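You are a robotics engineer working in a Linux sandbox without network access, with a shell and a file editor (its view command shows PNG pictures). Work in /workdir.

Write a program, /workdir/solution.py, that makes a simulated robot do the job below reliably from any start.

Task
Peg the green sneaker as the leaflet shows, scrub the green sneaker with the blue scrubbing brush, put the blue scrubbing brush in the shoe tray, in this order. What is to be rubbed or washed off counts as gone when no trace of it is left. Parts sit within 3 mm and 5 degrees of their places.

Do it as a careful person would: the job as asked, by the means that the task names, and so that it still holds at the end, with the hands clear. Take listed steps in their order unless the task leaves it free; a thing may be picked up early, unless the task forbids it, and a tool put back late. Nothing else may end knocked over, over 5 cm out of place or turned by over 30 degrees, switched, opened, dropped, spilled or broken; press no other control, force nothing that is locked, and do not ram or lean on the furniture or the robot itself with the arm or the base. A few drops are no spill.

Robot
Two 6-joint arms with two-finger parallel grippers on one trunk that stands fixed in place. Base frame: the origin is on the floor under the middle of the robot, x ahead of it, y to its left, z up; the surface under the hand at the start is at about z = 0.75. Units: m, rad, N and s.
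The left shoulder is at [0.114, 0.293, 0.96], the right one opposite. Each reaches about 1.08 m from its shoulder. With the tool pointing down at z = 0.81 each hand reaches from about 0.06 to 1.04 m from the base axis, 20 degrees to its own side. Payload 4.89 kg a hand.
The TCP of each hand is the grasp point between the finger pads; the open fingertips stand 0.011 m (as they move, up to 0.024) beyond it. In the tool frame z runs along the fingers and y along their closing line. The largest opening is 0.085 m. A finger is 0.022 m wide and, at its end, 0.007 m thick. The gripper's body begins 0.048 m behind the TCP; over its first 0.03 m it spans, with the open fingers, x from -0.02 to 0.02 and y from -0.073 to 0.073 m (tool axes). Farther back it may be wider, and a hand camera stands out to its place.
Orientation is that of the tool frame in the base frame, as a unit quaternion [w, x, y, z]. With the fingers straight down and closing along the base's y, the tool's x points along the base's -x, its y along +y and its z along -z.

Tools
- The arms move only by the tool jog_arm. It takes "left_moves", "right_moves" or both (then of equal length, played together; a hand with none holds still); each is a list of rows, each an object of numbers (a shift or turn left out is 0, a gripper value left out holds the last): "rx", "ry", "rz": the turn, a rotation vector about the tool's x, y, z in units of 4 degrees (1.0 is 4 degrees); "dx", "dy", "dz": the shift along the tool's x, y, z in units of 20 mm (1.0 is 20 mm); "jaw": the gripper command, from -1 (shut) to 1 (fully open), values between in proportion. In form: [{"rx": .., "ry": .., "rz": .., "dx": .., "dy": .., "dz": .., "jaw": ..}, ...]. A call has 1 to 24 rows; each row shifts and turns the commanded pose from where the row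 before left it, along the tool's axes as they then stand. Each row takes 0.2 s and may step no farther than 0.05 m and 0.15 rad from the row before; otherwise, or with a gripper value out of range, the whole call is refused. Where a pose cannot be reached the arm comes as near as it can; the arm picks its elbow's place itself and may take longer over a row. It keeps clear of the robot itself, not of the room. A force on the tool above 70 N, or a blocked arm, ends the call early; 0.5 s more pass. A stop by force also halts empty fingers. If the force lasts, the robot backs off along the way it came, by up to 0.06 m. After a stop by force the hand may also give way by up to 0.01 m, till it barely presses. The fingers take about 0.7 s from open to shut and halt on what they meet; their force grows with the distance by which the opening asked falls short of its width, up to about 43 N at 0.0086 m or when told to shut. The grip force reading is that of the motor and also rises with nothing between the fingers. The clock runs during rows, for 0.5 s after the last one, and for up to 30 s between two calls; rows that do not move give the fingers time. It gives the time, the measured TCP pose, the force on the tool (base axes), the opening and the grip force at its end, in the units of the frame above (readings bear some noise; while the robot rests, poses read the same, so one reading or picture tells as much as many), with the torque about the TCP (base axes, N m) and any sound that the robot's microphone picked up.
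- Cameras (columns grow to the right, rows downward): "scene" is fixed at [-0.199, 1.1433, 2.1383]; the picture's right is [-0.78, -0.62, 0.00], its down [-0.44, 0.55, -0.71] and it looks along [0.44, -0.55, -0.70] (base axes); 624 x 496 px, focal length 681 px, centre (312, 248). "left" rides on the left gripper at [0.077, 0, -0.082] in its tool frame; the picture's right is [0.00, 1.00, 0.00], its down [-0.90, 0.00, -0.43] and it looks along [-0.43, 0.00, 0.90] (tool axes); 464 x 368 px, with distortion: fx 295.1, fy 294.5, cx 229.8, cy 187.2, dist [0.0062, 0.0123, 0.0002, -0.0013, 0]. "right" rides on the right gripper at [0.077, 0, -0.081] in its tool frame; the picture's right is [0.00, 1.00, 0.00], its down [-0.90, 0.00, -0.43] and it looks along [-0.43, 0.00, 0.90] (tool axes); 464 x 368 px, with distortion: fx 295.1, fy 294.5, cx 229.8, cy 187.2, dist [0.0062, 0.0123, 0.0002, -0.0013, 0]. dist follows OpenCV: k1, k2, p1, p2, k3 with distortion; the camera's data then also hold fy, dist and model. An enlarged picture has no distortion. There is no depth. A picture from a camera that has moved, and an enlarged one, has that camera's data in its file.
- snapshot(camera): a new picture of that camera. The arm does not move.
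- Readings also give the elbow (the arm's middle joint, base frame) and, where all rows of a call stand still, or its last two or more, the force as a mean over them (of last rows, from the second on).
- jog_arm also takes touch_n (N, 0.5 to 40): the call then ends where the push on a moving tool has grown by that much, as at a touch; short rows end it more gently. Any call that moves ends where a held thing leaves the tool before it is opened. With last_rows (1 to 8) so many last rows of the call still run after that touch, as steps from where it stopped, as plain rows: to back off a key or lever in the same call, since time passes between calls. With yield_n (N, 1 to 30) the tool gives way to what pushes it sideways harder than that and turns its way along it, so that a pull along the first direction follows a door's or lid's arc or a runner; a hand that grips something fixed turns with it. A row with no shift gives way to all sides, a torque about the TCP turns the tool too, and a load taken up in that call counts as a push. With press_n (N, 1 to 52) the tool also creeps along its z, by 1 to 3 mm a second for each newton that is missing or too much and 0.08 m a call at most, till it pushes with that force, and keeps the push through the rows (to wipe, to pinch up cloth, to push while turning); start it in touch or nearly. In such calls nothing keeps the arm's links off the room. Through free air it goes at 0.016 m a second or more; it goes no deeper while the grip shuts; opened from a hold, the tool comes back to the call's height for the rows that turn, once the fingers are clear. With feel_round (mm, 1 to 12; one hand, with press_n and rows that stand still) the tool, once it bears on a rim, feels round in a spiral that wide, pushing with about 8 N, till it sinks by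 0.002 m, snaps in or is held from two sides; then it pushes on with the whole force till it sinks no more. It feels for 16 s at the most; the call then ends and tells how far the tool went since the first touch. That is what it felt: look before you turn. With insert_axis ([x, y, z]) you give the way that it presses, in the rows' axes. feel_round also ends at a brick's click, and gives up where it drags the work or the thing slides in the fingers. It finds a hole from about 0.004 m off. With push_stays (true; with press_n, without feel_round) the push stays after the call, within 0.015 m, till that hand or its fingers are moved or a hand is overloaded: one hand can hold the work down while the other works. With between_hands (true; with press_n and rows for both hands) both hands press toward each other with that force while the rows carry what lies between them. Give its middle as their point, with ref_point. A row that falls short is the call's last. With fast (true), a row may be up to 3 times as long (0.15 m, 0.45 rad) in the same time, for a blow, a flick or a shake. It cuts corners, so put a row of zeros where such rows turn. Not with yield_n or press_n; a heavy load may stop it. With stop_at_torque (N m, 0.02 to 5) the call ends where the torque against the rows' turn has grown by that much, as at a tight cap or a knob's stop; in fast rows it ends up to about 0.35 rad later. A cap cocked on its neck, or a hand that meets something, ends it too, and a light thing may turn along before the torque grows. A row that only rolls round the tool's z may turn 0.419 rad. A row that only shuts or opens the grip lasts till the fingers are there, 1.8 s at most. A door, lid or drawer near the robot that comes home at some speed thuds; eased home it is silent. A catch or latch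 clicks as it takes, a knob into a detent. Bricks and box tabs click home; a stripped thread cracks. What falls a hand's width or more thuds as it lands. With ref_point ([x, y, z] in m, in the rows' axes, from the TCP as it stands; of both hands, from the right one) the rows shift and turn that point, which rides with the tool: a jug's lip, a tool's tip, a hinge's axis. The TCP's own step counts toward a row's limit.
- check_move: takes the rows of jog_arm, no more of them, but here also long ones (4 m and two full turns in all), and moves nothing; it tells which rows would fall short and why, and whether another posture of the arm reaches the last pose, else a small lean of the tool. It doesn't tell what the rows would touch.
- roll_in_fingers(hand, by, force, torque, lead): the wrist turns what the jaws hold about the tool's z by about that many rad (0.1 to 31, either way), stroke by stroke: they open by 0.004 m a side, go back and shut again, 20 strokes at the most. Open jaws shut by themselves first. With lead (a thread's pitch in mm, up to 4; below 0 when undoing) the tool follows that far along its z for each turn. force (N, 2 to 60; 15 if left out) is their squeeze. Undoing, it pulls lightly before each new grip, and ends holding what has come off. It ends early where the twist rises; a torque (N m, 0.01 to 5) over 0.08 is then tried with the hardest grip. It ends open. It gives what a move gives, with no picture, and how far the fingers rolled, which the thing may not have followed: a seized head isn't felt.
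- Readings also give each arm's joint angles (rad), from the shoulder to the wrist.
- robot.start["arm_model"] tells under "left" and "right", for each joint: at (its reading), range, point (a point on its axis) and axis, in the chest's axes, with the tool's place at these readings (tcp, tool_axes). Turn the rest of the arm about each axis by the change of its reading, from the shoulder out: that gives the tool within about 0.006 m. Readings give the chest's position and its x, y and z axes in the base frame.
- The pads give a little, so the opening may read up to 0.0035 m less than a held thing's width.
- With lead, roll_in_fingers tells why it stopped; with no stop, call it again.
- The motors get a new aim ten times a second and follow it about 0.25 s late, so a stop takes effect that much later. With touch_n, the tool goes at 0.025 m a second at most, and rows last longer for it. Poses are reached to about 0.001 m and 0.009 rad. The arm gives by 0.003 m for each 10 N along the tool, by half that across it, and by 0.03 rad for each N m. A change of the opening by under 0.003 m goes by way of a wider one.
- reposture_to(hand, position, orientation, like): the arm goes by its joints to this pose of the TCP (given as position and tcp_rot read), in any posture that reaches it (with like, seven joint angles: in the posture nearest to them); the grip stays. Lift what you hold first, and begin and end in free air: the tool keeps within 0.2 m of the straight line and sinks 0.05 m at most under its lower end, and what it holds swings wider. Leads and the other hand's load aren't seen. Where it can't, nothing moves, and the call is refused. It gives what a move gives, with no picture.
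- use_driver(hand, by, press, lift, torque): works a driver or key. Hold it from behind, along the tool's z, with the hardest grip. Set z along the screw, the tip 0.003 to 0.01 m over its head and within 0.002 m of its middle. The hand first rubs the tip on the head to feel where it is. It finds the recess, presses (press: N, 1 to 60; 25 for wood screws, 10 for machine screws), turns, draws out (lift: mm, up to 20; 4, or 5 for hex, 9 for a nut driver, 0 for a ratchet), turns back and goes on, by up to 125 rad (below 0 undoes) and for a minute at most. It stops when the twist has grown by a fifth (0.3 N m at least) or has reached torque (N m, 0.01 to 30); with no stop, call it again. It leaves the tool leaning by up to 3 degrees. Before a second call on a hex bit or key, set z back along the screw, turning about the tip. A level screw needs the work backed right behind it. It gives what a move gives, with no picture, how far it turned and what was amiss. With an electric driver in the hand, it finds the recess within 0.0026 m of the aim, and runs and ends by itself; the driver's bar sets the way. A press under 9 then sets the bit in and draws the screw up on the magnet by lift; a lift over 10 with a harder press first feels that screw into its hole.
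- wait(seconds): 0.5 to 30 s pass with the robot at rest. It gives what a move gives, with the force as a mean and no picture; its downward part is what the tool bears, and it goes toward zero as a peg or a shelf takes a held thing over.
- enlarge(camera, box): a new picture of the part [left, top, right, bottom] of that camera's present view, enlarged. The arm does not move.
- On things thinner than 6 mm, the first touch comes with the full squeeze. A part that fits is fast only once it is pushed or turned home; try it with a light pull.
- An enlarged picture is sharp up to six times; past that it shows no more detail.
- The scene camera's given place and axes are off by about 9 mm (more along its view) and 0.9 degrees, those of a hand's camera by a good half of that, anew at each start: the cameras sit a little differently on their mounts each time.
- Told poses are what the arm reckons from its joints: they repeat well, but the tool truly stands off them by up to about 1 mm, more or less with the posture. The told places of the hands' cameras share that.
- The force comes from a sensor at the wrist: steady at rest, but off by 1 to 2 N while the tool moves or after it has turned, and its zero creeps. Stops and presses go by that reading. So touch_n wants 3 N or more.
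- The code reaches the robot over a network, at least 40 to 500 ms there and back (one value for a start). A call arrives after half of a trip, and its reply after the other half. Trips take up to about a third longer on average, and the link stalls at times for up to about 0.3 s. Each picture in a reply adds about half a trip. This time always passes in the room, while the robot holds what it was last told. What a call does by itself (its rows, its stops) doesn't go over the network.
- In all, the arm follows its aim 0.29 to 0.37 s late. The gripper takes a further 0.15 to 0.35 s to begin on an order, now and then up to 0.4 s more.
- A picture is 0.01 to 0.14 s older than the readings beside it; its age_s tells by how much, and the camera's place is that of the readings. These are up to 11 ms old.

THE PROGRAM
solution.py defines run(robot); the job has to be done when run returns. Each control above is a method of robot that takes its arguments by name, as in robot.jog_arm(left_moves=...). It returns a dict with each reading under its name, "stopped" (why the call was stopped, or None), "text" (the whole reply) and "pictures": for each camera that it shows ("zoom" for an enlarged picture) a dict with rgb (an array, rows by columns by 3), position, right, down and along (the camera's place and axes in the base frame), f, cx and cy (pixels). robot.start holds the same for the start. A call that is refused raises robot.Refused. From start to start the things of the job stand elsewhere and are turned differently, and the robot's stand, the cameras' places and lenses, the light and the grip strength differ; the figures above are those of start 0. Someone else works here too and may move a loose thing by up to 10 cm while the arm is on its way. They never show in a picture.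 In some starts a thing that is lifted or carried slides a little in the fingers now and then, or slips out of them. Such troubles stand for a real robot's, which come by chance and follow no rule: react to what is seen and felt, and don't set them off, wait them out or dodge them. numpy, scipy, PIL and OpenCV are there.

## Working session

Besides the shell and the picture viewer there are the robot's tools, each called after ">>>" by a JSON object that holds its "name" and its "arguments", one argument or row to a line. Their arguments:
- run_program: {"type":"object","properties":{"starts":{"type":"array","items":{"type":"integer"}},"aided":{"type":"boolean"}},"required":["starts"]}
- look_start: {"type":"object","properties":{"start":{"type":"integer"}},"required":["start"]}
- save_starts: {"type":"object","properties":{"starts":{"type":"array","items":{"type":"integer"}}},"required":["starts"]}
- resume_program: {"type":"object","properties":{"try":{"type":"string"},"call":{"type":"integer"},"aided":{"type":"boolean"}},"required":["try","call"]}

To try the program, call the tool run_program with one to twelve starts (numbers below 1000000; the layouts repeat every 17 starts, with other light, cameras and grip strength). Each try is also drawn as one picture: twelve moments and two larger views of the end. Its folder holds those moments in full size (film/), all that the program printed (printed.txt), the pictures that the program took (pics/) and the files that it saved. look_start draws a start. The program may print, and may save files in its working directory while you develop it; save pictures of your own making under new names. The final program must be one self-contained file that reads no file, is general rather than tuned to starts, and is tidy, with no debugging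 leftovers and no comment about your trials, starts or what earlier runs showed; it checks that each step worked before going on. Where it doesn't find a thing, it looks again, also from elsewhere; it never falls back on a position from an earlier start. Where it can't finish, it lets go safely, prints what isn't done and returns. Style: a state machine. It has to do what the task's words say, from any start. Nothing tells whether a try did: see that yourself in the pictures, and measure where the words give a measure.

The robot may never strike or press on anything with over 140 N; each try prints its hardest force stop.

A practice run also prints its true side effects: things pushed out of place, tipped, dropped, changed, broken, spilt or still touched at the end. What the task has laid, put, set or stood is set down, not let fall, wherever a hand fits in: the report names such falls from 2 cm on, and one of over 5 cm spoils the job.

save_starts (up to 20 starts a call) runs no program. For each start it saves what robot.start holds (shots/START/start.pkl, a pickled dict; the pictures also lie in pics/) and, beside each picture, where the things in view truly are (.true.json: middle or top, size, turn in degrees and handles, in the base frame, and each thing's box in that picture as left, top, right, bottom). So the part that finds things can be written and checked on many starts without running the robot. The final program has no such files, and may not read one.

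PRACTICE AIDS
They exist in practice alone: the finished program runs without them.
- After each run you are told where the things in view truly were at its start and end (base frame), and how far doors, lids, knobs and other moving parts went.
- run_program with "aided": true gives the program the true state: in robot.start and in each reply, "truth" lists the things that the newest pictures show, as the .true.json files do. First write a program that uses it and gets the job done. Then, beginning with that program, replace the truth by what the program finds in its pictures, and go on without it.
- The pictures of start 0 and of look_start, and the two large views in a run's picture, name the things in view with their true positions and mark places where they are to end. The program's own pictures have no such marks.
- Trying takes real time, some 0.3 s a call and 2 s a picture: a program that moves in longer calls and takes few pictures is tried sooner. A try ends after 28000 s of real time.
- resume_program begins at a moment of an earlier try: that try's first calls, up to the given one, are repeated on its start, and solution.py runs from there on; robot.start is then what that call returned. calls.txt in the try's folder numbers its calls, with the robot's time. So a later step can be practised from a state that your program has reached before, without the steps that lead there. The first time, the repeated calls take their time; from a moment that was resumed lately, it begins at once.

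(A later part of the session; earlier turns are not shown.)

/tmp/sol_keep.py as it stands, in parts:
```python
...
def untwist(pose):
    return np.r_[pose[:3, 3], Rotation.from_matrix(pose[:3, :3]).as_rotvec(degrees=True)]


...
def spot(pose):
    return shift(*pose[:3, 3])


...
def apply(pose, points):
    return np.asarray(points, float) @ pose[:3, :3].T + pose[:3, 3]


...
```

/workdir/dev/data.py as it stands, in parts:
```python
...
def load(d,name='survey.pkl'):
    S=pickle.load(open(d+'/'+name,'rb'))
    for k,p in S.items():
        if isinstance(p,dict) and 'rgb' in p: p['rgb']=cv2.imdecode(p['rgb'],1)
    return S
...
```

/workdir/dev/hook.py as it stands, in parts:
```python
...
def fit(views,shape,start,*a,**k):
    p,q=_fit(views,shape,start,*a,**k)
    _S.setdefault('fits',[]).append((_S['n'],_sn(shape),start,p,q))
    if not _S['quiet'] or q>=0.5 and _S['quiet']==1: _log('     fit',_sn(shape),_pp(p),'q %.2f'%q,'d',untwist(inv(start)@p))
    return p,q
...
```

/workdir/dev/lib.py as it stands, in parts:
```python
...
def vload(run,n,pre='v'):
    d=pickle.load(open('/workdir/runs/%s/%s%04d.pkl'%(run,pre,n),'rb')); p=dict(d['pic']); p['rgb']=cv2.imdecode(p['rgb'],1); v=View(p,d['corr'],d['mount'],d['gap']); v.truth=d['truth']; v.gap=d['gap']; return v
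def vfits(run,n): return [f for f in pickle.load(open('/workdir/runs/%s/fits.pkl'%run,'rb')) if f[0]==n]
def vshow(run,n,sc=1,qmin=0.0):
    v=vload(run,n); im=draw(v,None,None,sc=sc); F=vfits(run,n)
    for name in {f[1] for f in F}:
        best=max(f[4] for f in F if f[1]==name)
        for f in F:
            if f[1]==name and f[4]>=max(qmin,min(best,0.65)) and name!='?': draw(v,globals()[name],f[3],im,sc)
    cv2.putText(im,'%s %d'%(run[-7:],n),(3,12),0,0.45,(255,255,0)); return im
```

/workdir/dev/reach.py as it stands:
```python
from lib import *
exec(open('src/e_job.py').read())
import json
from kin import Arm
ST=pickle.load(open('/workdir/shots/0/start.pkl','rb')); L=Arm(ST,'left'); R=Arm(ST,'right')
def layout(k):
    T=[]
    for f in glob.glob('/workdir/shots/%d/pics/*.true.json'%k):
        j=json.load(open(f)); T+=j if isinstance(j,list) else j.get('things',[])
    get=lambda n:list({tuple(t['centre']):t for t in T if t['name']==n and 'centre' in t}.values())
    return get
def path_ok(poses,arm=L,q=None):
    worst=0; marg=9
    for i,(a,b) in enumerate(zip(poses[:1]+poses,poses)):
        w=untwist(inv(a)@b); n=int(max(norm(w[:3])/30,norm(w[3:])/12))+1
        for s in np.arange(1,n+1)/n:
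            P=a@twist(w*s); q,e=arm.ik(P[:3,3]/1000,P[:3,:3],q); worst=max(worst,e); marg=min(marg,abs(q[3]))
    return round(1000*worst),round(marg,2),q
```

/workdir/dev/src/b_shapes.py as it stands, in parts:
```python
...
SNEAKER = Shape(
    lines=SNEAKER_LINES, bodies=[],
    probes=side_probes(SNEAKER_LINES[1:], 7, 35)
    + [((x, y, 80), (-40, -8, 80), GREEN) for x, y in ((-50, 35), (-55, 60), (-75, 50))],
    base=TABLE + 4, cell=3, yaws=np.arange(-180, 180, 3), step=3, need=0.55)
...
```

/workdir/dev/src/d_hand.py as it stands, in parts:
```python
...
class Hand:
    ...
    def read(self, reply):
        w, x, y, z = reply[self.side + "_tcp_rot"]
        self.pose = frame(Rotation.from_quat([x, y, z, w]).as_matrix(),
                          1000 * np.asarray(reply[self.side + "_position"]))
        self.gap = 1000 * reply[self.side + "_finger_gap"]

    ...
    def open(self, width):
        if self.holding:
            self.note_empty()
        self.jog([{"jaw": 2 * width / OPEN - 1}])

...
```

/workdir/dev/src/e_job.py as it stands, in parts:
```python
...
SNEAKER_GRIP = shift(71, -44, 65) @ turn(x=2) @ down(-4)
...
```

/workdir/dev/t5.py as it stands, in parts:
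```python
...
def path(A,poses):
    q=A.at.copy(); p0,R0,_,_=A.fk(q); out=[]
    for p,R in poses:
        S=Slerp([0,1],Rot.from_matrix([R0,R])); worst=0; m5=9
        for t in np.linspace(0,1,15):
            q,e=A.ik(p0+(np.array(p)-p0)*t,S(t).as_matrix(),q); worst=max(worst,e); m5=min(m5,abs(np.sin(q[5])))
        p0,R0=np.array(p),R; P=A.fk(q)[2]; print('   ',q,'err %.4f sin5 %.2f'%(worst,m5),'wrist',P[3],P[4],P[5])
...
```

```bash
cd /workdir/dev; W=200 ./lg 036_start49 315 362; cat tr.py sn.py
```

```text
 315 540.9 jog l 4 [786.1 504.2 844.5] F [0.6,-0.3,-1.0] M [0.04,0.06,-0.01] gap 0.0608 0.0 
 315 540.9 STATE check_tray
 316 542.8 jog l 6 [ 720.1 505.9 1066.7] F [0.0,0.0,-1.1] M [0.02,0.01,-0.02] gap 0.0608 0.0 
 317 542.8 fit TRAY (710.3 504.7 749.9 | yaw 0.3 tilt 0.1) q 0.87 d [ 0.1 -0.1 -0.1 -0. -0.1 -0. ]
 317 542.8 fit TRAY (710.3 504.7 749.9 | yaw 0.3 tilt 0.1) q 0.87 d [ 4.1 -0.1 -0.1 -0. -0.1 0.3]
 317 542.8 fit TRAY (757.4 504.9 749.9 | yaw -179.8 tilt 0.1) q 0.59 d [-7. -4.5 -0.1 -0. 0.1 3.2]
 317 542.8 fit TRAY (757.5 504.9 749.9 | yaw 0.2 tilt 0.1) q 0.59 d [-8.7 0.1 -0.1 0. -0.1 0.2]
 317 542.8 fit BRUSH_DOWN (708.3 502.8 750.3 | yaw -180.0 tilt 0.0) q 0.97 d [ 2.1 1.9 0.3 -0. 0. -0.2]
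 317 542.8 fit BRUSH_DOWN (708.3 502.8 750.3 | yaw -180.0 tilt 0.0) q 0.97 d [-0.9 -1.1 0.3 -0. 0. 0. ]
 317 542.8 fit BRUSH_DOWN (634.3 502.9 750.0 | yaw -0.2 tilt 0.0) q 0.65 d [-0.9 1.3 0. -0. -0. -3.2]
 317 542.8 STATE check_sneaker
 318 545.6 jog l 8 [ 683.8 167.9 1057.6] F [-0.5,0.5,-0.7] M [-0.05,-0.07,-0.01] gap 0.0608 0.1 
 319 545.6 fit SNEAKER (661.0 167.8 772.3 | yaw -90.1 tilt 0.1) q 0.97 d [ 0.2 -0. 0.3 -0.1 -0. -0. ]
 319 545.6 fit SNEAKER (661.0 167.8 772.3 | yaw -90.1 tilt 0.1) q 0.97 d [ 0.2 -0. 0.3 -0.1 -0. -0.1]
 319 545.6 fit CRADLE (665.6 165.3 750.3 | yaw -90.1 tilt 0.2) q 0.56 d [-0. -0.5 0.3 0.2 -0.1 0. ]
 319 545.6 fit CRADLE (665.6 165.3 750.3 | yaw -90.1 tilt 0.2) q 0.56 d [-4. 3.5 0.3 0.2 -0.1 -0.1]
 319 545.6 STATE take_sneaker
 320 547.9 jog l 1 1.0 [ 683.3 167.8 1058.4] F [-0.4,0.6,-0.5] M [-0.07,-0.04,-0.01] gap 0.0847 0.0 
 321 550.9 jog l 12 [617.2 95.8 947.5] F [-3.3,-3.0,0.9] M [0.45,-0.51,-0.03] gap 0.0847 0.0 
 322 550.9 fit SNEAKER (662.0 169.0 772.6 | yaw -90.1 tilt 0.3) q 0.94 d [-1.2 1. 0.4 -0.1 -0.1 -0. ]
 323 552.5 jog l 3 [617.3 96.1 897.8] F [-3.4,-3.1,1.4] M [0.44,-0.53,-0.05] gap 0.0847 0.1 
 324 555.7 jog l 13 {'touch_n': 5} [616.5 96.6 837.4] F [-0.3,0.0,0.2] M [0.01,-0.03,0.01] gap 0.0847 0.0 
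 325 557.6 jog l 1 -1.0 [615.9 95. 841.1] F [-2.8,-3.1,5.9] M [0.23,-0.13,0.24] gap 0.0707 20.0 
 325 557.6 STATE lay_sneaker
 326 558.7 jog l 2 [616.6 96.5 854.3] F [-0.1,0.5,-4.2] M [-0.39,0.02,-0.01] gap 0.0707 20.1 
 327 558.7 in_hand SNEAKER (662.0 163.6 781.7 | yaw -91.3 tilt 4.6) q 0.90 of 1 slid [ 2.8 0.7 -6.6 -3.5 -2. -0.9]
 328 560.0 jog l 2 [614.5 92.7 849.1] F [0.6,0.0,-4.1] M [-0.32,0.12,0.01] gap 0.0707 20.3 
 329 561.4 jog l 4 {'touch_n': 7} [614.5 92.6 841.8] F [-0.1,0.0,-2.9] M [-0.31,0.03,0.0] gap 0.0707 19.9 row 4 (left touch 
 330 562.9 jog l 1 1.0 [614.5 92.5 841.8] F [-0.3,-0.4,-0.3] M [0.06,-0.05,0.02] gap 0.0851 0.1 
 331 564.4 jog l 4 [615. 92.6 901.8] F [-0.2,0.1,-1.0] M [-0.02,-0.05,-0.02] gap 0.0851 0.1 
 331 564.4 STATE check_sneaker
 332 567.9 jog l 14 [ 686.4 163.3 1057.6] F [3.0,2.7,-2.1] M [-0.42,0.5,0.08] gap 0.0851 0.0 
 333 567.9 fit SNEAKER (663.4 168.9 772.5 | yaw -89.7 tilt 0.1) q 0.97 d [-4.8 -0.1 0.5 -0.1 -0. 0.3]
 333 567.9 fit SNEAKER (663.4 168.9 772.5 | yaw -89.7 tilt 0.1) q 0.97 d [-1.8 -0.1 0.5 -0.1 -0. 0.3]
 333 567.9 fit CRADLE (665.8 165.8 750.5 | yaw -90.1 tilt 0.2) q 0.56 d [-0.5 0.2 0.5 0.2 0. 0. ]
 333 567.9 fit CRADLE (665.8 165.8 750.5 | yaw -90.1 tilt 0.2) q 0.56 d [-0.5 -3.8 0.5 0.2 0. -0.1]
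 333 567.9 STATE take_sneaker
 334 569.6 jog l 1 1.0 [ 686.4 163.3 1057.7] F [3.1,3.3,-2.2] M [-0.48,0.53,0.1] gap 0.0851 0.0 
 335 572.7 jog l 12 [619. 97.5 947.1] F [0.4,0.1,0.0] M [-0.01,0.06,0.0] gap 0.0851 0.0 
 336 572.7 fit SNEAKER (664.0 169.9 772.8 | yaw -89.8 tilt 0.2) q 0.94 d [-1. 0.6 0.3 -0.1 -0.1 -0. ]
 337 574.2 jog l 3 [620.2 97.8 897.9] F [-0.1,0.2,0.1] M [-0.04,-0.01,-0.01] gap 0.0851 0.1 
 338 577.5 jog l 13 {'touch_n': 5} [620.3 98.2 837.8] F [-0.2,0.5,1.0] M [-0.04,0.03,0.0] gap 0.0851 0.0 
 339 579.5 jog l 1 -1.0 [618.5 96.7 841.2] F [-5.1,-3.2,7.4] M [0.22,0.06,0.26] gap 0.0711 19.8 
 339 579.5 STATE lay_sneaker
 340 580.6 jog l 2 [619.3 98.1 854.2] F [-0.3,0.1,-5.0] M [-0.32,-0.01,-0.02] gap 0.0711 19.8 
 341 580.6 in_hand SNEAKER (663.5 165.4 782.3 | yaw -91.2 tilt 4.4) q 0.86 of 1 slid [ 3. 0.8 -6.4 -4. -1.5 -1.4]
 342 582.0 jog l 2 [615.2 94. 848.6] F [-0.3,0.3,-4.4] M [-0.36,-0.02,0.0] gap 0.0711 19.9 
 343 583.3 jog l 4 {'touch_n': 7} [615.7 93.5 842.3] F [0.9,-0.7,-2.3] M [-0.26,0.1,0.01] gap 0.0711 19.7 row 4 (left touch 
 344 584.6 jog l 1 1.0 [615.7 93.8 842.4] F [0.2,-0.3,-0.3] M [0.06,0.02,0.0] gap 0.0847 0.0 
 345 586.3 jog l 5 [615.6 94.1 902.4] F [0.1,-0.6,-0.9] M [0.09,0.01,-0.02] gap 0.0847 0.0 
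 345 586.3 STATE check_sneaker
 346 589.8 jog l 14 [ 685.2 163.6 1057.8] F [3.3,2.8,-1.7] M [-0.42,0.56,0.08] gap 0.0847 0.1 
 347 589.8 fit SNEAKER (664.9 168.5 772.1 | yaw -89.2 tilt 0.1) q 0.97 d [-4. 1.1 0.1 -0.1 -0.1 0.9]
 347 589.8 fit SNEAKER (664.9 168.5 772.1 | yaw -89.2 tilt 0.1) q 0.97 d [-1. 1.1 0.1 -0.1 -0.1 0.8]
 347 589.8 fit CRADLE (665.6 165.8 750.0 | yaw -90.1 tilt 0.1) q 0.57 d [-0. -0.3 0. 0.1 -0. -0. ]
 347 589.8 fit CRADLE (665.6 165.8 750.0 | yaw -90.1 tilt 0.1) q 0.57 d [-4. -4.3 0. 0.1 -0. -0.1]
 347 589.8 STATE take_sneaker
 348 591.5 jog l 1 1.0 [ 685.3 163.8 1057.7] F [3.9,2.7,-1.9] M [-0.4,0.63,0.09] gap 0.0847 0.1 
 349 594.6 jog l 12 [621.5 97.1 947.2] F [0.2,-0.1,0.1] M [0.03,0.05,0.01] gap 0.0847 0.0 
 350 594.6 fit SNEAKER (665.7 168.6 772.5 | yaw -89.2 tilt 0.3) q 0.94 d [-0.2 0.9 0.4 -0.1 -0.1 -0. ]
 351 596.1 jog l 3 [622. 97.5 897.1] F [0.0,-0.4,0.3] M [0.05,0.02,0.01] gap 0.0847 0.0 
 352 599.2 jog l 12 {'touch_n': 5} [622.3 97.4 837.8] F [-0.1,-0.4,2.5] M [0.09,0.12,0.0] gap 0.0851 0.6 
 353 601.3 jog l 1 -1.0 [620.6 95.8 841. ] F [-5.1,-5.5,9.1] M [0.37,-0.15,0.31] gap 0.0711 20.1 
 353 601.3 STATE lay_sneaker
 354 602.5 jog l 2 [621.6 97.3 852.4] F [0.0,0.1,-4.7] M [-0.34,0.04,-0.01] gap 0.0711 20.0 
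 355 602.5 in_hand SNEAKER (664.8 165.2 779.9 | yaw -90.3 tilt 4.6) q 0.90 of 1 slid [ 2.3 0.6 -6. -4. -1.2 -1.2]
 356 603.8 jog l 2 [614.8 94. 848. ] F [0.3,0.4,-4.2] M [-0.39,0.07,-0.03] gap 0.0711 19.7 
 357 605.1 jog l 4 {'touch_n': 7} [615.3 93.6 842.2] F [0.3,-1.1,-2.6] M [-0.18,0.07,0.02] gap 0.0711 19.6 row 3 (left touch 
 358 606.8 jog l 1 1.0 [614.9 94.5 842.5] F [0.5,-0.8,-0.2] M [0.12,0.05,0.01] gap 0.0847 0.1 
 359 608.3 jog l 4 [614.8 94.3 902.4] F [-0.1,-0.1,-0.6] M [0.02,-0.02,0.0] gap 0.0847 0.0 
 359 608.3 STATE check_sneaker
 360 611.8 jog l 14 [ 685. 165.1 1057.8] F [3.2,2.4,-2.3] M [-0.39,0.53,0.09] gap 0.0847 0.0 
 361 611.8 fit SNEAKER (664.1 168.3 771.9 | yaw -89.5 tilt 0.1) q 0.96 d [-3.7 0.5 -0.1 -0.1 -0.1 0.6]
 361 611.8 fit SNEAKER (664.1 168.3 771.9 | yaw -89.5 tilt 0.1) q 0.96 d [-0.8 0.5 -0.1 -0.1 -0.1 0.5]
 361 611.8 fit CRADLE (665.1 165.9 749.6 | yaw -89.9 tilt 0.2) q 0.57 d [-0. -0.4 -0.4 0.1 -0.1 0.1]
 361 611.8 fit CRADLE (665.1 165.9 749.6 | yaw -89.9 tilt 0.2) q 0.57 d [-4. -0.4 -0.4 0.1 -0.1 0.1]
 361 611.8 STATE take_sneaker
 362 613.5 jog l 1 1.0 [ 684.7 165.1 1057.1] F [2.9,2.8,-2.1] M [-0.44,0.48,0.09] gap 0.0847 0.0 
import sys,glob,pickle,numpy as np
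run=sys.argv[1]; a=int(sys.argv[2]); b=int(sys.argv[3]); last={}
for f in sorted(glob.glob('/workdir/runs/%s/v*.pkl'%run)):
    n=int(f[-8:-4])
    if a<=n<=b:
        T=pickle.load(open(f,'rb'))['truth']; print(n,'; '.join('%s %s %s/%s'%(x['name'].split()[-1],' '.join(str(round(1000*c)) for c in x['centre']),round(x.get('yaw')),x.get('tilt')) for x in T if x['name'].split()[-1] in sys.argv[4:]))
"""sneaker pose in the cradle at each picture, from truth"""
import sys,re,numpy as np
for run in sys.argv[1:]:
    C=None; out=[]; st=''
    for l in open('/workdir/runs/%s/log.txt'%run):
        if 'STATE' in l: st=l.split()[-1]
        if 'snapshot' in l:
            m=re.search(r'cradle \[(\S+), (\S+), \S+\] (\S+)/',l)
            if m: C=[float(x) for x in m.groups()]
            m=re.search(r'sneaker \[(\S+), (\S+), (\S+)\] (\S+)/(\d+)',l)
            if m and C and st in('scrub','inspect','check_pegs','check_sneaker','hand_over'):
                S=[float(x) for x in m.groups()]; a=np.radians(C[2]); d=np.array(S[:2])-C[:2]
                o='%+.0f,%+.0f,%+.0f'%(d@[np.cos(a),np.sin(a)],d@[-np.sin(a),np.cos(a)]+2.8,S[3]-C[2])
                if abs(d).max()<30 and (not out or out[-1].split(':')[-1]!=o): out.append('%s%s:%s'%(l.split()[0],st[0],o))
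    print(run,' '.join(out))
```

```bash
cd /workdir/dev; cat lib.py | head -60; ./py <<'E'
exec(open('src/e_job.py').read())
def truth(run,n,name):
    T=pickle.load(open('/workdir/runs/%s/v%04d.pkl'%(run,n),'rb'))['truth']
    return [x for x in T if x['name']==name][0]
print(truth('036_start57',115,'green sneaker'))
E
```

```text
import sys; sys.path.insert(0,"/workdir/dev")
import glob,pickle,os,sys,time
exec(''.join(open(f).read() for f in sorted(glob.glob('/workdir/dev/src/[a-d]_*.py'))))
from data import load,SUR,mont,things
np.set_printoptions(precision=2,suppress=True,linewidth=170)
MOUNT=frame(np.array([[0,1,0],[-0.9028,0,-0.43],[-0.43,0,0.9028]]).T,(76.8,0,-82))
def mk(p,corr=np.eye(4),gap=85): return View(p,corr,MOUNT,gap)
def draw(view,shape,pose,im=None,sc=2,col=(255,0,255)):
    if im is None:
        im=view.rgb.copy(); c,_=cv2.findContours(255-view.free,cv2.RETR_LIST,cv2.CHAIN_APPROX_NONE); cv2.drawContours(im,c,-1,(255,0,0),1)
        im=cv2.resize(im,None,fx=sc,fy=sc,interpolation=cv2.INTER_CUBIC)
    if shape is not None:
      P,N,T=edge_samples(view,shape,pose)
      for u in view.project(apply(pose,P)): cv2.circle(im,tuple(((u+0.5)*sc-0.5).round().astype(int).tolist()),0 if sc<2 else 1,col,-1)
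    return im
def tpose(t,z,dyaw=0): return shift(t['centre'][0]*1000,t['centre'][1]*1000,z)@turn(z=t['yaw']+dyaw)
def cals():
    if os.path.exists('/workdir/dev/cal2.pkl'): return pickle.load(open('/workdir/dev/cal2.pkl','rb'))
    C={}
    for d in SUR:
        S=load(d); C[d]=dict(l=calibrate([mk(S[k]) for k in 'o0 o1 s0 s1 s2 s3 s4 s5 s6 s7 c0 c1 c2 r0 r2'.split()])[0],r=calibrate([mk(S['b%d'%k]) for k in range(6)])[0])
    pickle.dump(C,open('/workdir/dev/cal2.pkl','wb')); return C
def vload(run,n,pre='v'):
    d=pickle.load(open('/workdir/runs/%s/%s%04d.pkl'%(run,pre,n),'rb')); p=dict(d['pic']); p['rgb']=cv2.imdecode(p['rgb'],1); v=View(p,d['corr'],d['mount'],d['gap']); v.truth=d['truth']; v.gap=d['gap']; return v
def vfits(run,n): return [f for f in pickle.load(open('/workdir/runs/%s/fits.pkl'%run,'rb')) if f[0]==n]
def vshow(run,n,sc=1,qmin=0.0):
    v=vload(run,n); im=draw(v,None,None,sc=sc); F=vfits(run,n)
    for name in {f[1] for f in F}:
        best=max(f[4] for f in F if f[1]==name)
        for f in F:
            if f[1]==name and f[4]>=max(qmin,min(best,0.65)) and name!='?': draw(v,globals()[name],f[3],im,sc)
    cv2.putText(im,'%s %d'%(run[-7:],n),(3,12),0,0.45,(255,255,0)); return im
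{'name': 'green sneaker', 'centre': [0.618, -0.034, 0.832], 'size': [0.297, 0.108, 0.162], 'yaw': -91.0, 'tilt': 92, 'foot_top_z': [0.765, 0.9]}
```

```bash
cd /workdir/dev; ./py <<'E'
exec(open('src/e_job.py').read())
for run,ns in (('036_start57',(79,101,115,129)),('036_start49',(81,327,341,355))):
  for n in ns:
    v=vload(run,n); F=vfits(run,n); start=F[0][2]
    t=[x for x in v.truth if x['name']=='green sneaker'][0]
    print(run,n,'truth',t['centre'],t['yaw'],t['tilt'],t['foot_top_z'])
    piv=spot(SNEAKER_GRIP); p=start
    for it in range(6):
        p,q=fit([v],SNEAKER,p,(1.5,3,3,4,12,4),5.0,0.07,piv)
        if it in(0,1,2,5): print('  ',it,'q %.2f'%q,untwist(inv(start)@p),'centre',apply(p,[(0,0,50)])[0])
    for sl in ((5,5,8,8,12,4),(8,8,15,10,15,8)):
        p,q=fit([v],SNEAKER,start,sl,5.0,0.07,piv); print('  loose','q %.2f'%q,untwist(inv(start)@p),'centre',apply(p,[(0,0,50)])[0])
cv2.imwrite('/tmp/m.png',np.hstack([vshow('036_start57',115,2),vshow('036_start57',87,2)])[...,::-1])
E
```

```text
036_start57 79 truth [0.646, 0.306, 0.814] -2.0 92 [0.747, 0.881]
   0 q 0.86 [ 0.47  0.22 -5.38 -3.63  0.2  -0.46] centre [648.27 304.72 813.03]
   1 q 0.86 [-0.58  0.47 -5.36 -3.41  1.04 -0.31] centre [647.95 304.78 813.06]
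   2 q 0.81 [-1.14  0.51 -5.32 -3.37  1.44 -0.32] centre [647.74 304.79 813.09]
   5 q 0.83 [-2.09  0.21 -5.32 -3.59  2.08 -0.51] centre [647.36 304.7  813.06]
  loose q 0.81 [-1.91 -0.07 -5.41 -3.8   1.99 -0.61] centre [647.45 304.59 812.96]
  loose q 0.83 [-2.65 -0.04 -5.33 -3.8   2.46 -0.68] centre [647.13 304.62 813.03]
036_start57 101 truth [0.619, -0.036, 0.832] -90.0 92 [0.764, 0.9]
   0 q 0.86 [ 0.59  0.55 -4.98 -3.03  0.01 -0.38] centre [618.43 -38.38 831.31]
   1 q 0.82 [-0.41  0.37 -5.05 -3.04  1.07 -0.23] centre [618.26 -38.3  831.24]
   2 q 0.82 [-0.86  0.34 -5.07 -3.04  1.45 -0.23] centre [618.23 -38.19 831.21]
   5 q 0.82 [-1.51  0.01 -5.13 -3.28  1.96 -0.42] centre [618.11 -37.97 831.12]
  loose q 0.82 [-1.28 -0.22 -5.21 -3.45  1.81 -0.49] centre [618.02 -38.08 831.04]
  loose q 0.82 [-1.96 -0.23 -5.15 -3.46  2.26 -0.56] centre [618.03 -37.8  831.08]
036_start57 115 truth [0.618, -0.034, 0.832] -91.0 92 [0.765, 0.9]
   0 q 0.89 [ 1.65 -0.14 -6.34 -3.06 -0.91 -0.16] centre [616.83 -36.55 832.21]
   1 q 0.81 [ 0.41 -0.08 -6.41 -2.92  0.24  0.02] centre [616.77 -36.32 832.15]
   2 q 0.81 [-0.23 -0.04 -6.42 -2.87  0.74 -0.01] centre [616.77 -36.12 832.14]
   5 q 0.81 [-1.28 -0.42 -6.46 -3.16  1.49 -0.25] centre [616.63 -35.72 832.08]
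  loose q 0.81 [-1.22 -0.75 -6.54 -3.41  1.45 -0.37] centre [616.52 -35.75 831.98]
  loose q 0.81 [-2.04 -0.91 -6.51 -3.53  2.01 -0.49] centre [616.47 -35.42 831.98]
036_start57 129 truth [0.616, -0.034, 0.832] -90.0 92 [0.764, 0.899]
   0 q 0.85 [ 1.63 -0.1  -6.09 -3.07 -0.96 -0.2 ] centre [615.38 -36.95 831.22]
   1 q 0.82 [ 0.57  0.09 -6.16 -2.87 -0.05 -0.02] centre [615.4  -36.68 831.17]
   2 q 0.82 [-0.16  0.14 -6.12 -2.81  0.48  0.01] centre [615.4  -36.41 831.2 ]
   5 q 0.80 [-1.21 -0.14 -6.17 -3.03  1.23 -0.24] centre [615.31 -36.03 831.14]
  loose q 0.79 [-1.15 -0.52 -6.28 -3.32  1.22 -0.4 ] centre [615.18 -36.08 831.01]
  loose q 0.81 [-2.01 -0.63 -6.24 -3.41  1.81 -0.53] centre [615.14 -35.74 831.03]
036_start49 81 truth [0.709, 0.507, 0.814] 1.0 92 [0.747, 0.881]
   0 q 0.86 [ 2.31 -1.11 -6.81 -4.71 -1.11 -0.95] centre [712.36 506.37 811.93]
   1 q 0.88 [ 0.59 -0.48 -6.72 -4.22 -0.03 -0.44] centre [711.57 506.57 812.06]
   2 q 0.85 [-0.79  0.23 -6.45 -3.7   0.74 -0.09] centre [710.86 506.82 812.36]
   5 q 0.80 [-2.43  0.83 -6.12 -3.28  1.7   0.  ] centre [710.04 507.06 812.69]
  loose q 0.81 [-2.34 -0.2  -6.48 -4.05  1.84 -0.56] centre [710.28 506.69 812.29]
  loose q 0.83 [-2.97  0.2  -6.29 -3.77  2.17 -0.39] centre [709.92 506.84 812.48]
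036_start49 327 truth [0.664, 0.167, 0.833] -90.0 92 [0.764, 0.901]
   0 q 0.90 [ 2.86  0.74 -6.56 -3.53 -1.98 -0.9 ] centre [665.17 166.22 831.44]
   1 q 0.88 [ 0.87  2.04 -6.09 -2.58 -0.96 -0.12] centre [665.63 167.35 831.97]
   2 q 0.88 [-0.72  3.18 -5.61 -1.74 -0.16  0.38] centre [666.05 168.25 832.46]
   5 q 0.87 [-2.29  4.18 -5.11 -1.02  0.59  0.68] centre [666.43 169.17 832.96]
  loose q 0.87 [-2.43  2.61 -5.74 -2.19  1.05 -0.03] centre [665.87 168.9  832.3 ]
  loose q 0.87 [-2.73  3.3  -5.45 -1.69  1.08  0.24] centre [666.13 169.19 832.61]
036_start49 341 truth [0.667, 0.168, 0.833] -90.0 92 [0.766, 0.9]
   0 q 0.86 [ 2.94  0.8  -6.37 -4.03 -1.5  -1.37] centre [667.08 167.3  831.82]
   1 q 0.88 [ 1.41  2.01 -6.07 -3.17 -0.64 -0.68] centre [667.52 168.1  832.19]
   2 q 0.88 [-0.44  3.38 -5.52 -2.14  0.36  0.05] centre [667.99 169.1  832.77]
   5 q 0.87 [-2.1   4.97 -4.8  -0.98  1.05  0.61] centre [668.58 170.16 833.51]
  loose q 0.86 [-1.92  3.24 -5.52 -2.27  1.38 -0.18] centre [667.96 169.69 832.76]
  loose q 0.87 [-2.38  4.21 -5.1  -1.55  1.42  0.23] centre [668.31 170.12 833.19]
036_start49 355 truth [0.668, 0.168, 0.832] -89.0 92 [0.764, 0.9]
   0 q 0.90 [ 2.32  0.58 -5.99 -4.02 -1.16 -1.17] centre [668.3  167.76 830.63]
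   1 q 0.88 [ 0.76  1.75 -5.67 -3.17 -0.31 -0.46] centre [668.7  168.62 831.01]
   2 q 0.88 [-0.76  3.01 -5.19 -2.24  0.47  0.15] centre [669.14 169.47 831.52]
   5 q 0.87 [-2.35  4.43 -4.52 -1.21  1.15  0.65] centre [669.65 170.49 832.2 ]
  loose q 0.86 [-2.1   2.75 -5.21 -2.46  1.4  -0.11] centre [669.05 170.   831.48]
  loose q 0.86 [-2.59  3.69 -4.81 -1.77  1.49  0.28] centre [669.39 170.43 831.89]
```

View /tmp/m.png

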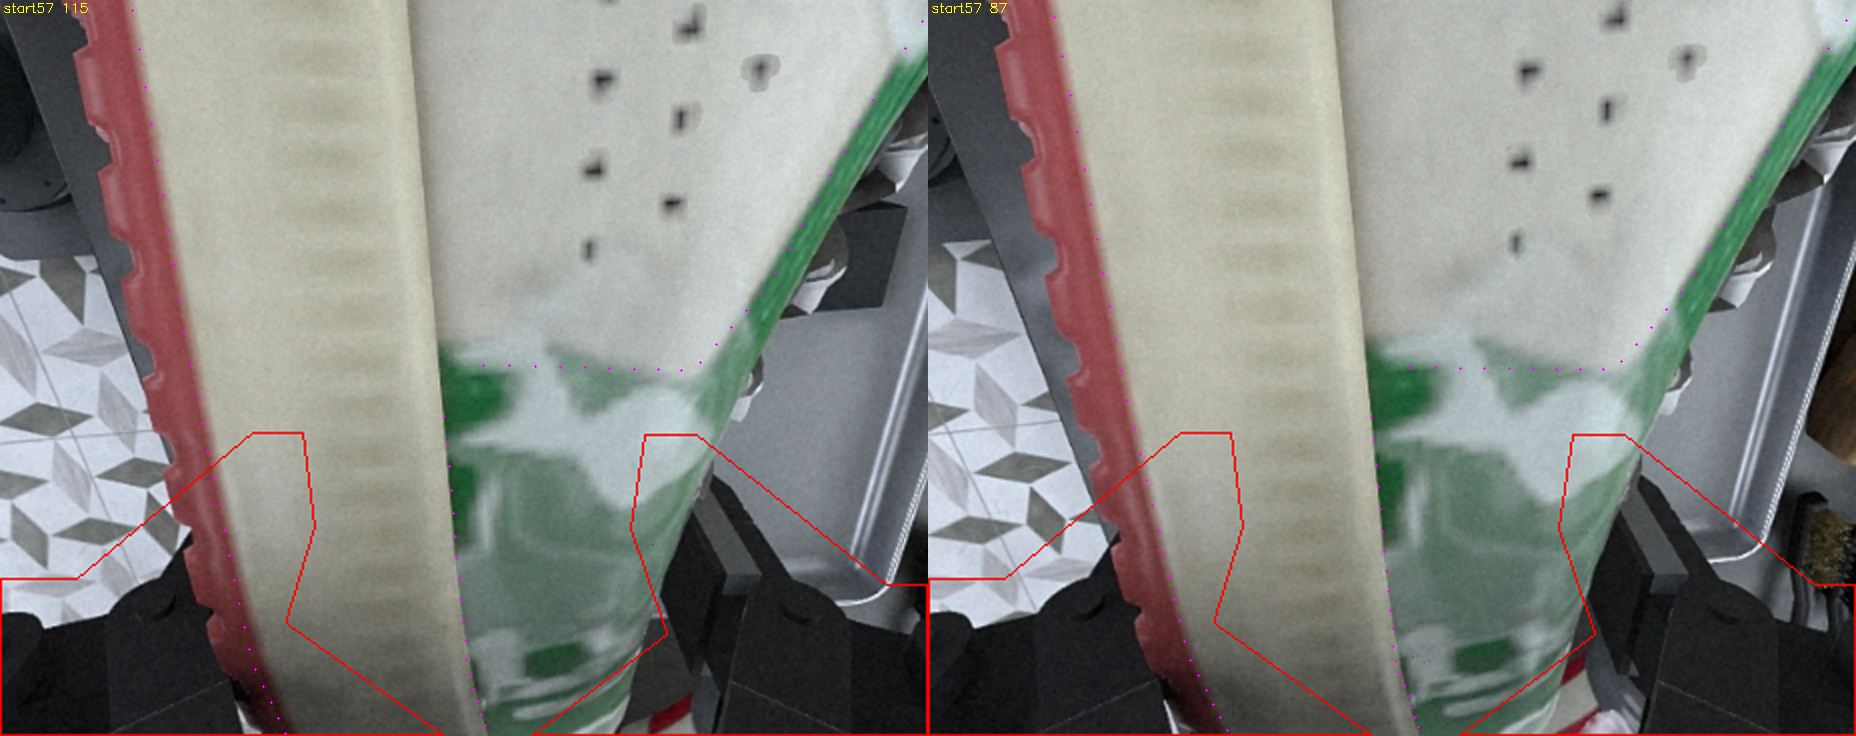

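```bash
cd /workdir/dev; ./py <<'E'
exec(open('src/e_job.py').read())
for d in sorted(glob.glob('/workdir/runs/0[23]*')):
    fs=sorted(glob.glob(d+'/state*.pkl')); prev=None; S=[]
    for f in fs:
        try: S.append((int(f[-8:-4]),*pickle.load(open(f,'rb'))))
        except Exception as e: pass
    for i in range(1,len(S)-1):
        if S[i-1][1]=='lay_sneaker' and S[i][1]=='check_sneaker':
            a,b=S[i][2],S[i+1][2]
            g=untwist(a['grip']@inv(SNEAKER_GRIP)); gg=a['grip']
            print(os.path.basename(d),S[i][0],'n=%d'%(S[i][0]-S[i-1][0]),'grip pos',gg[:3,3].round(1),'rot',g[3:].round(1),'land',untwist(inv(a['sneaker'])@b['sneaker'])[[0,1,5]].round(1))
E
```

```text
022_start38 90 n=8 grip pos [ 78.8 -48.9  67.5] rot [ 2.6 -0.8  0.2] land [-1.2  1.2 -0. ]
022_start38 104 n=5 grip pos [ 79.4 -49.7  67.1] rot [ 2.9 -0.3 -0.4] land [-1.4 -0.6 -0.1]
022_start38 118 n=5 grip pos [ 79.5 -49.7  67.2] rot [ 2.9 -0.4 -0.4] land [-1.8 -0.9 -0. ]
022_start38 132 n=5 grip pos [ 79.2 -49.7  67.4] rot [ 2.8 -0.3 -0.5] land [-0.9 -0.2 -0.3]
022_start53 87 n=8 grip pos [ 79.1 -49.4  66.7] rot [ 2.7 -0.9 -0. ] land [ 0.4  0.4 -0.6]
023_start28 91 n=11 grip pos [ 79.6 -50.   66.9] rot [ 2.9  1.  -1.2] land [-0.7 -0.9 -0.3]
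023_start36 88 n=9 grip pos [ 79.8 -49.7  68.6] rot [ 2.4 -0.9 -0.6] land [-0.3  0.6 -0.1]
023_start36 102 n=5 grip pos [ 80.1 -49.8  68.3] rot [ 2.8 -0.9 -0.1] land [-0.5  0.5 -0.5]
023_start43 91 n=9 grip pos [ 79.3 -51.4  67.4] rot [ 2.8  3.  -3.2] land [ 0.  -1.8 -1. ]
023_start43 105 n=5 grip pos [ 79.7 -50.3  67.4] rot [ 2.9  0.3 -1.2] land [ 0.7 -1.  -0.4]
023_start43 119 n=5 grip pos [ 78.2 -49.4  66. ] rot [ 3.6  1.8 -0.7] land [-3.2 -1.8  0.1]
023_start43 133 n=5 grip pos [ 80.  -51.1  67.3] rot [ 2.6  1.2 -2.2] land [-0.2 -2.1 -0.7]
023_start43 147 n=5 grip pos [ 79.9 -50.7  67.5] rot [ 2.7  0.8 -1.8] land [-0.6 -2.7 -0.6]
023_start43 161 n=5 grip pos [ 79.6 -50.8  67.4] rot [ 2.7  0.6 -2. ] land [-0.1 -2.4 -0.5]
023_start43 175 n=5 grip pos [ 75.2 -50.4  66. ] rot [ 3.2  1.3 -1.8] land [-5.4 -0.4 -1.3]
024_start28 91 n=11 grip pos [ 79.1 -50.1  68. ] rot [ 3.1  0.4 -1.5] land [-0.5 -0.2 -0.7]
024_start36 87 n=9 grip pos [ 79.8 -49.3  67.7] rot [ 2.4 -0.1 -0.2] land [-1.   1.   0.1]
024_start36 101 n=5 grip pos [ 79.4 -49.8  67.6] rot [ 2.7 -0.4 -0.3] land [-0.8 -0.3 -0.8]
024_start43 91 n=9 grip pos [ 81.4 -49.2  83.7] rot [ 2.3 11.6 -0.9] land [ 7.   1.4 -2.8]
024_start43 105 n=5 grip pos [ 79.8 -50.4  66.7] rot [ 3.1  0.5 -1.1] land [-0.3 -1.2 -0.6]
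024_start45 117 n=11 grip pos [ 79.5 -50.5  67.9] rot [ 3.6  0.5 -1.1] land [-1.6 -0.7 -0.9]
025_start43 86 n=4 grip pos [ 72.7 -44.5  61.5] rot [ 0.4 18.   4.4] land [12.7 20.5  0.6]
025_start43 104 n=9 grip pos [ 80.1 -48.6  65.3] rot [ 3.9 33.1  5.4] land [-0.2 -2.8 -0.2]
029_start20 92 n=14 grip pos [ 71.4 -47.9  69.5] rot [ 3.1 -0.8 -0.3] land [-0.7  0.8 -0.2]
029_start20 316 n=6 grip pos [ 71.4 -48.4  67.5] rot [ 1.8  0.5 -0.6] land [-2.5  0.  -0.1]
029_start23 91 n=14 grip pos [ 71.6 -48.2  71.8] rot [ 2.5 -1.8 -0.1] land [ 0.6  0.1 -0.2]
029_start36 104 n=14 grip pos [ 70.3 -48.6  72.6] rot [ 3.  -1.2 -0.1] land [ 0.1  0.5 -0.4]
029_start43 96 n=14 grip pos [ 70.9 -48.2  71.6] rot [ 3.2 -0.2 -0.5] land [ 0.8  0.4 -0.3]
036_start49 93 n=14 grip pos [ 71.2 -49.5  70.9] rot [ 3.3 -1.3 -0.6] land [-0.2  0.1 -0.4]
036_start49 331 n=6 grip pos [ 71.5 -48.3  66.3] rot [3.5 2.  1. ] land [-4.8 -0.1  0.3]
036_start49 345 n=6 grip pos [ 70.5 -47.6  66.5] rot [4.1 1.5 1.3] land [-4.   1.1  0.9]
036_start49 359 n=6 grip pos [ 70.5 -47.7  66.9] rot [3.9 1.3 1.4] land [-3.7  0.5  0.6]
036_start49 373 n=6 grip pos [ 71.  -48.2  66.6] rot [3.8 1.3 1.3] land [-4.1  0.6  0.6]
036_start49 387 n=6 grip pos [ 70.9 -48.3  66.6] rot [3.7 1.5 0.9] land [-4.1  0.8  0.6]
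036_start49 401 n=6 grip pos [ 71.  -47.9  66.7] rot [4.1 1.  1.4] land [-3.7  0.7  0.9]
036_start49 415 n=6 grip pos [ 71.  -47.7  66.8] rot [3.9 1.5 1.4] land [-4.   1.5  0.6]
036_start49 429 n=6 grip pos [ 70.6 -47.7  67.2] rot [4.3 0.7 1. ] land [-3.   1.5  1. ]
036_start57 91 n=14 grip pos [ 71.4 -47.9  70.9] rot [ 3.6 -1.9  0.1] land [ 0.2  1.8 -0.2]
036_start57 105 n=6 grip pos [ 70.6 -47.7  68.8] rot [3.1 0.1 0.5] land [-1.8  1.6 -0.4]
036_start57 119 n=6 grip pos [ 70.7 -48.1  67.8] rot [3.  0.7 0.3] land [-3.   1.3 -0.4]
036_start57 133 n=6 grip pos [ 69.5 -47.9  67.9] rot [ 3.   0.7 -0. ] land [-3.   1.3 -0.4]
036_start61 91 n=14 grip pos [ 70.1 -48.9  71.4] rot [ 2.6 -2.5 -0.1] land [-1.1 -0.9 -0.1]
```

```bash
cd /workdir/dev; ./py <<'E'
exec(open('reach.py').read())
for k in range(17):
    T=[]
    for f in glob.glob('/workdir/shots/%d/pics/*.true.json'%k):
        j=json.load(open(f)); T+=j if isinstance(j,list) else j.get('things',[])
    T=list({(t['name'],tuple(t['centre'])):t for t in T if 'centre' in t}.values())
    sn=[t for t in T if t['name']=='green sneaker']
    if not sn: print(k,'no sneaker'); continue
    sn=sn[0]; c=np.array(sn['centre'][:2])
    near=[(t['name'],np.round(1000*(np.array(t['centre'][:2])-c)).astype(int).tolist(),[round(1000*s) for s in t['size']],t['yaw'],round(1000*t['foot_top_z'][1])) for t in T if t['foot_top_z'][1]>0.825 and norm(np.array(t['centre'][:2])-c)<0.45 and t['name'] not in('green sneaker','holding peg')]
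    print(k,sn['centre'],sn['yaw'],near)
E
ls /workdir/shots/11/pics
```

```text
0 [0.66, 0.446, 0.804] 0.0 [('worn stud', [-67, 367], [18, 18, 17], -90.0, 918)]
1 [0.652, 0.47, 0.804] 0.0 [('worn stud', [-59, 343], [18, 18, 17], -90.0, 918), ('worn stud', [-9, 343], [18, 18, 17], -90.0, 918), ('worn stud', [-4, 399], [18, 18, 17], -90.0, 918)]
2 [0.71, 0.296, 0.804] 0.0 [('worn stud', [-17, 367], [18, 18, 17], -90.0, 918)]
3 [0.708, 0.464, 0.804] 2.0 []
4 [0.593, 0.353, 0.804] 2.0 [('worn stud', [0, 360], [18, 18, 17], -90.0, 918), ('rugby boot', [-24, 439], [312, 100, 94], -90.0, 907)]
5 [0.61, 0.346, 0.804] 0.0 [('rugby boot', [-40, 446], [312, 100, 94], -90.0, 907)]
6 [0.648, 0.303, 0.804] -2.0 [('worn stud', [-55, 360], [18, 18, 17], -90.0, 918), ('worn stud', [-5, 360], [18, 18, 17], -90.0, 918)]
7 [0.66, 0.396, 0.804] 0.0 []
8 [0.66, 0.396, 0.804] 0.0 [('worn stud', [-67, 367], [18, 18, 17], -90.0, 918), ('worn stud', [-17, 367], [18, 18, 17], -90.0, 918), ('worn stud', [-68, 423], [18, 18, 17], -90.0, 918), ('worn stud', [-12, 423], [18, 18, 17], -90.0, 918)]
9 [0.593, 0.52, 0.804] -1.0 [('worn stud', [-50, 343], [18, 18, 17], -90.0, 918)]
10 [0.71, 0.346, 0.804] 0.0 [('worn stud', [-67, 367], [18, 18, 17], -90.0, 918), ('worn stud', [-17, 367], [18, 18, 17], -90.0, 918)]
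11 [0.652, 0.401, 0.804] 180.0 []
12 [0.604, 0.448, 0.804] 2.0 []
13 [0.652, 0.368, 0.804] 1.0 [('worn stud', [-59, 345], [18, 18, 17], -90.0, 918), ('worn stud', [-9, 345], [18, 18, 17], -90.0, 918)]
000_left.json
000_left.png
000_left.true.json
000_right.json
000_right.png
000_right.true.json
000_scene.json
000_scene.png
000_scene.true.jsonTraceback (most recent call last):
  File "/workdir/dev/_t8688.py", line 11, in <module>
    near=[(t['name'],np.round(1000*(np.array(t['centre'][:2])-c)).astype(int).tolist(),[round(1000*s) for s in t['size']],t['yaw'],round(1000*t['foot_top_z'][1])) for t in T if t['foot_top_z'][1]>0.825 and norm(np.array(t['centre'][:2])-c)<0.45 and t['name'] not in('green sneaker','holding peg')]
                                                                                                                                                                                 ~^^^^^^^^^^^^^^
KeyError: 'foot_top_z'
```

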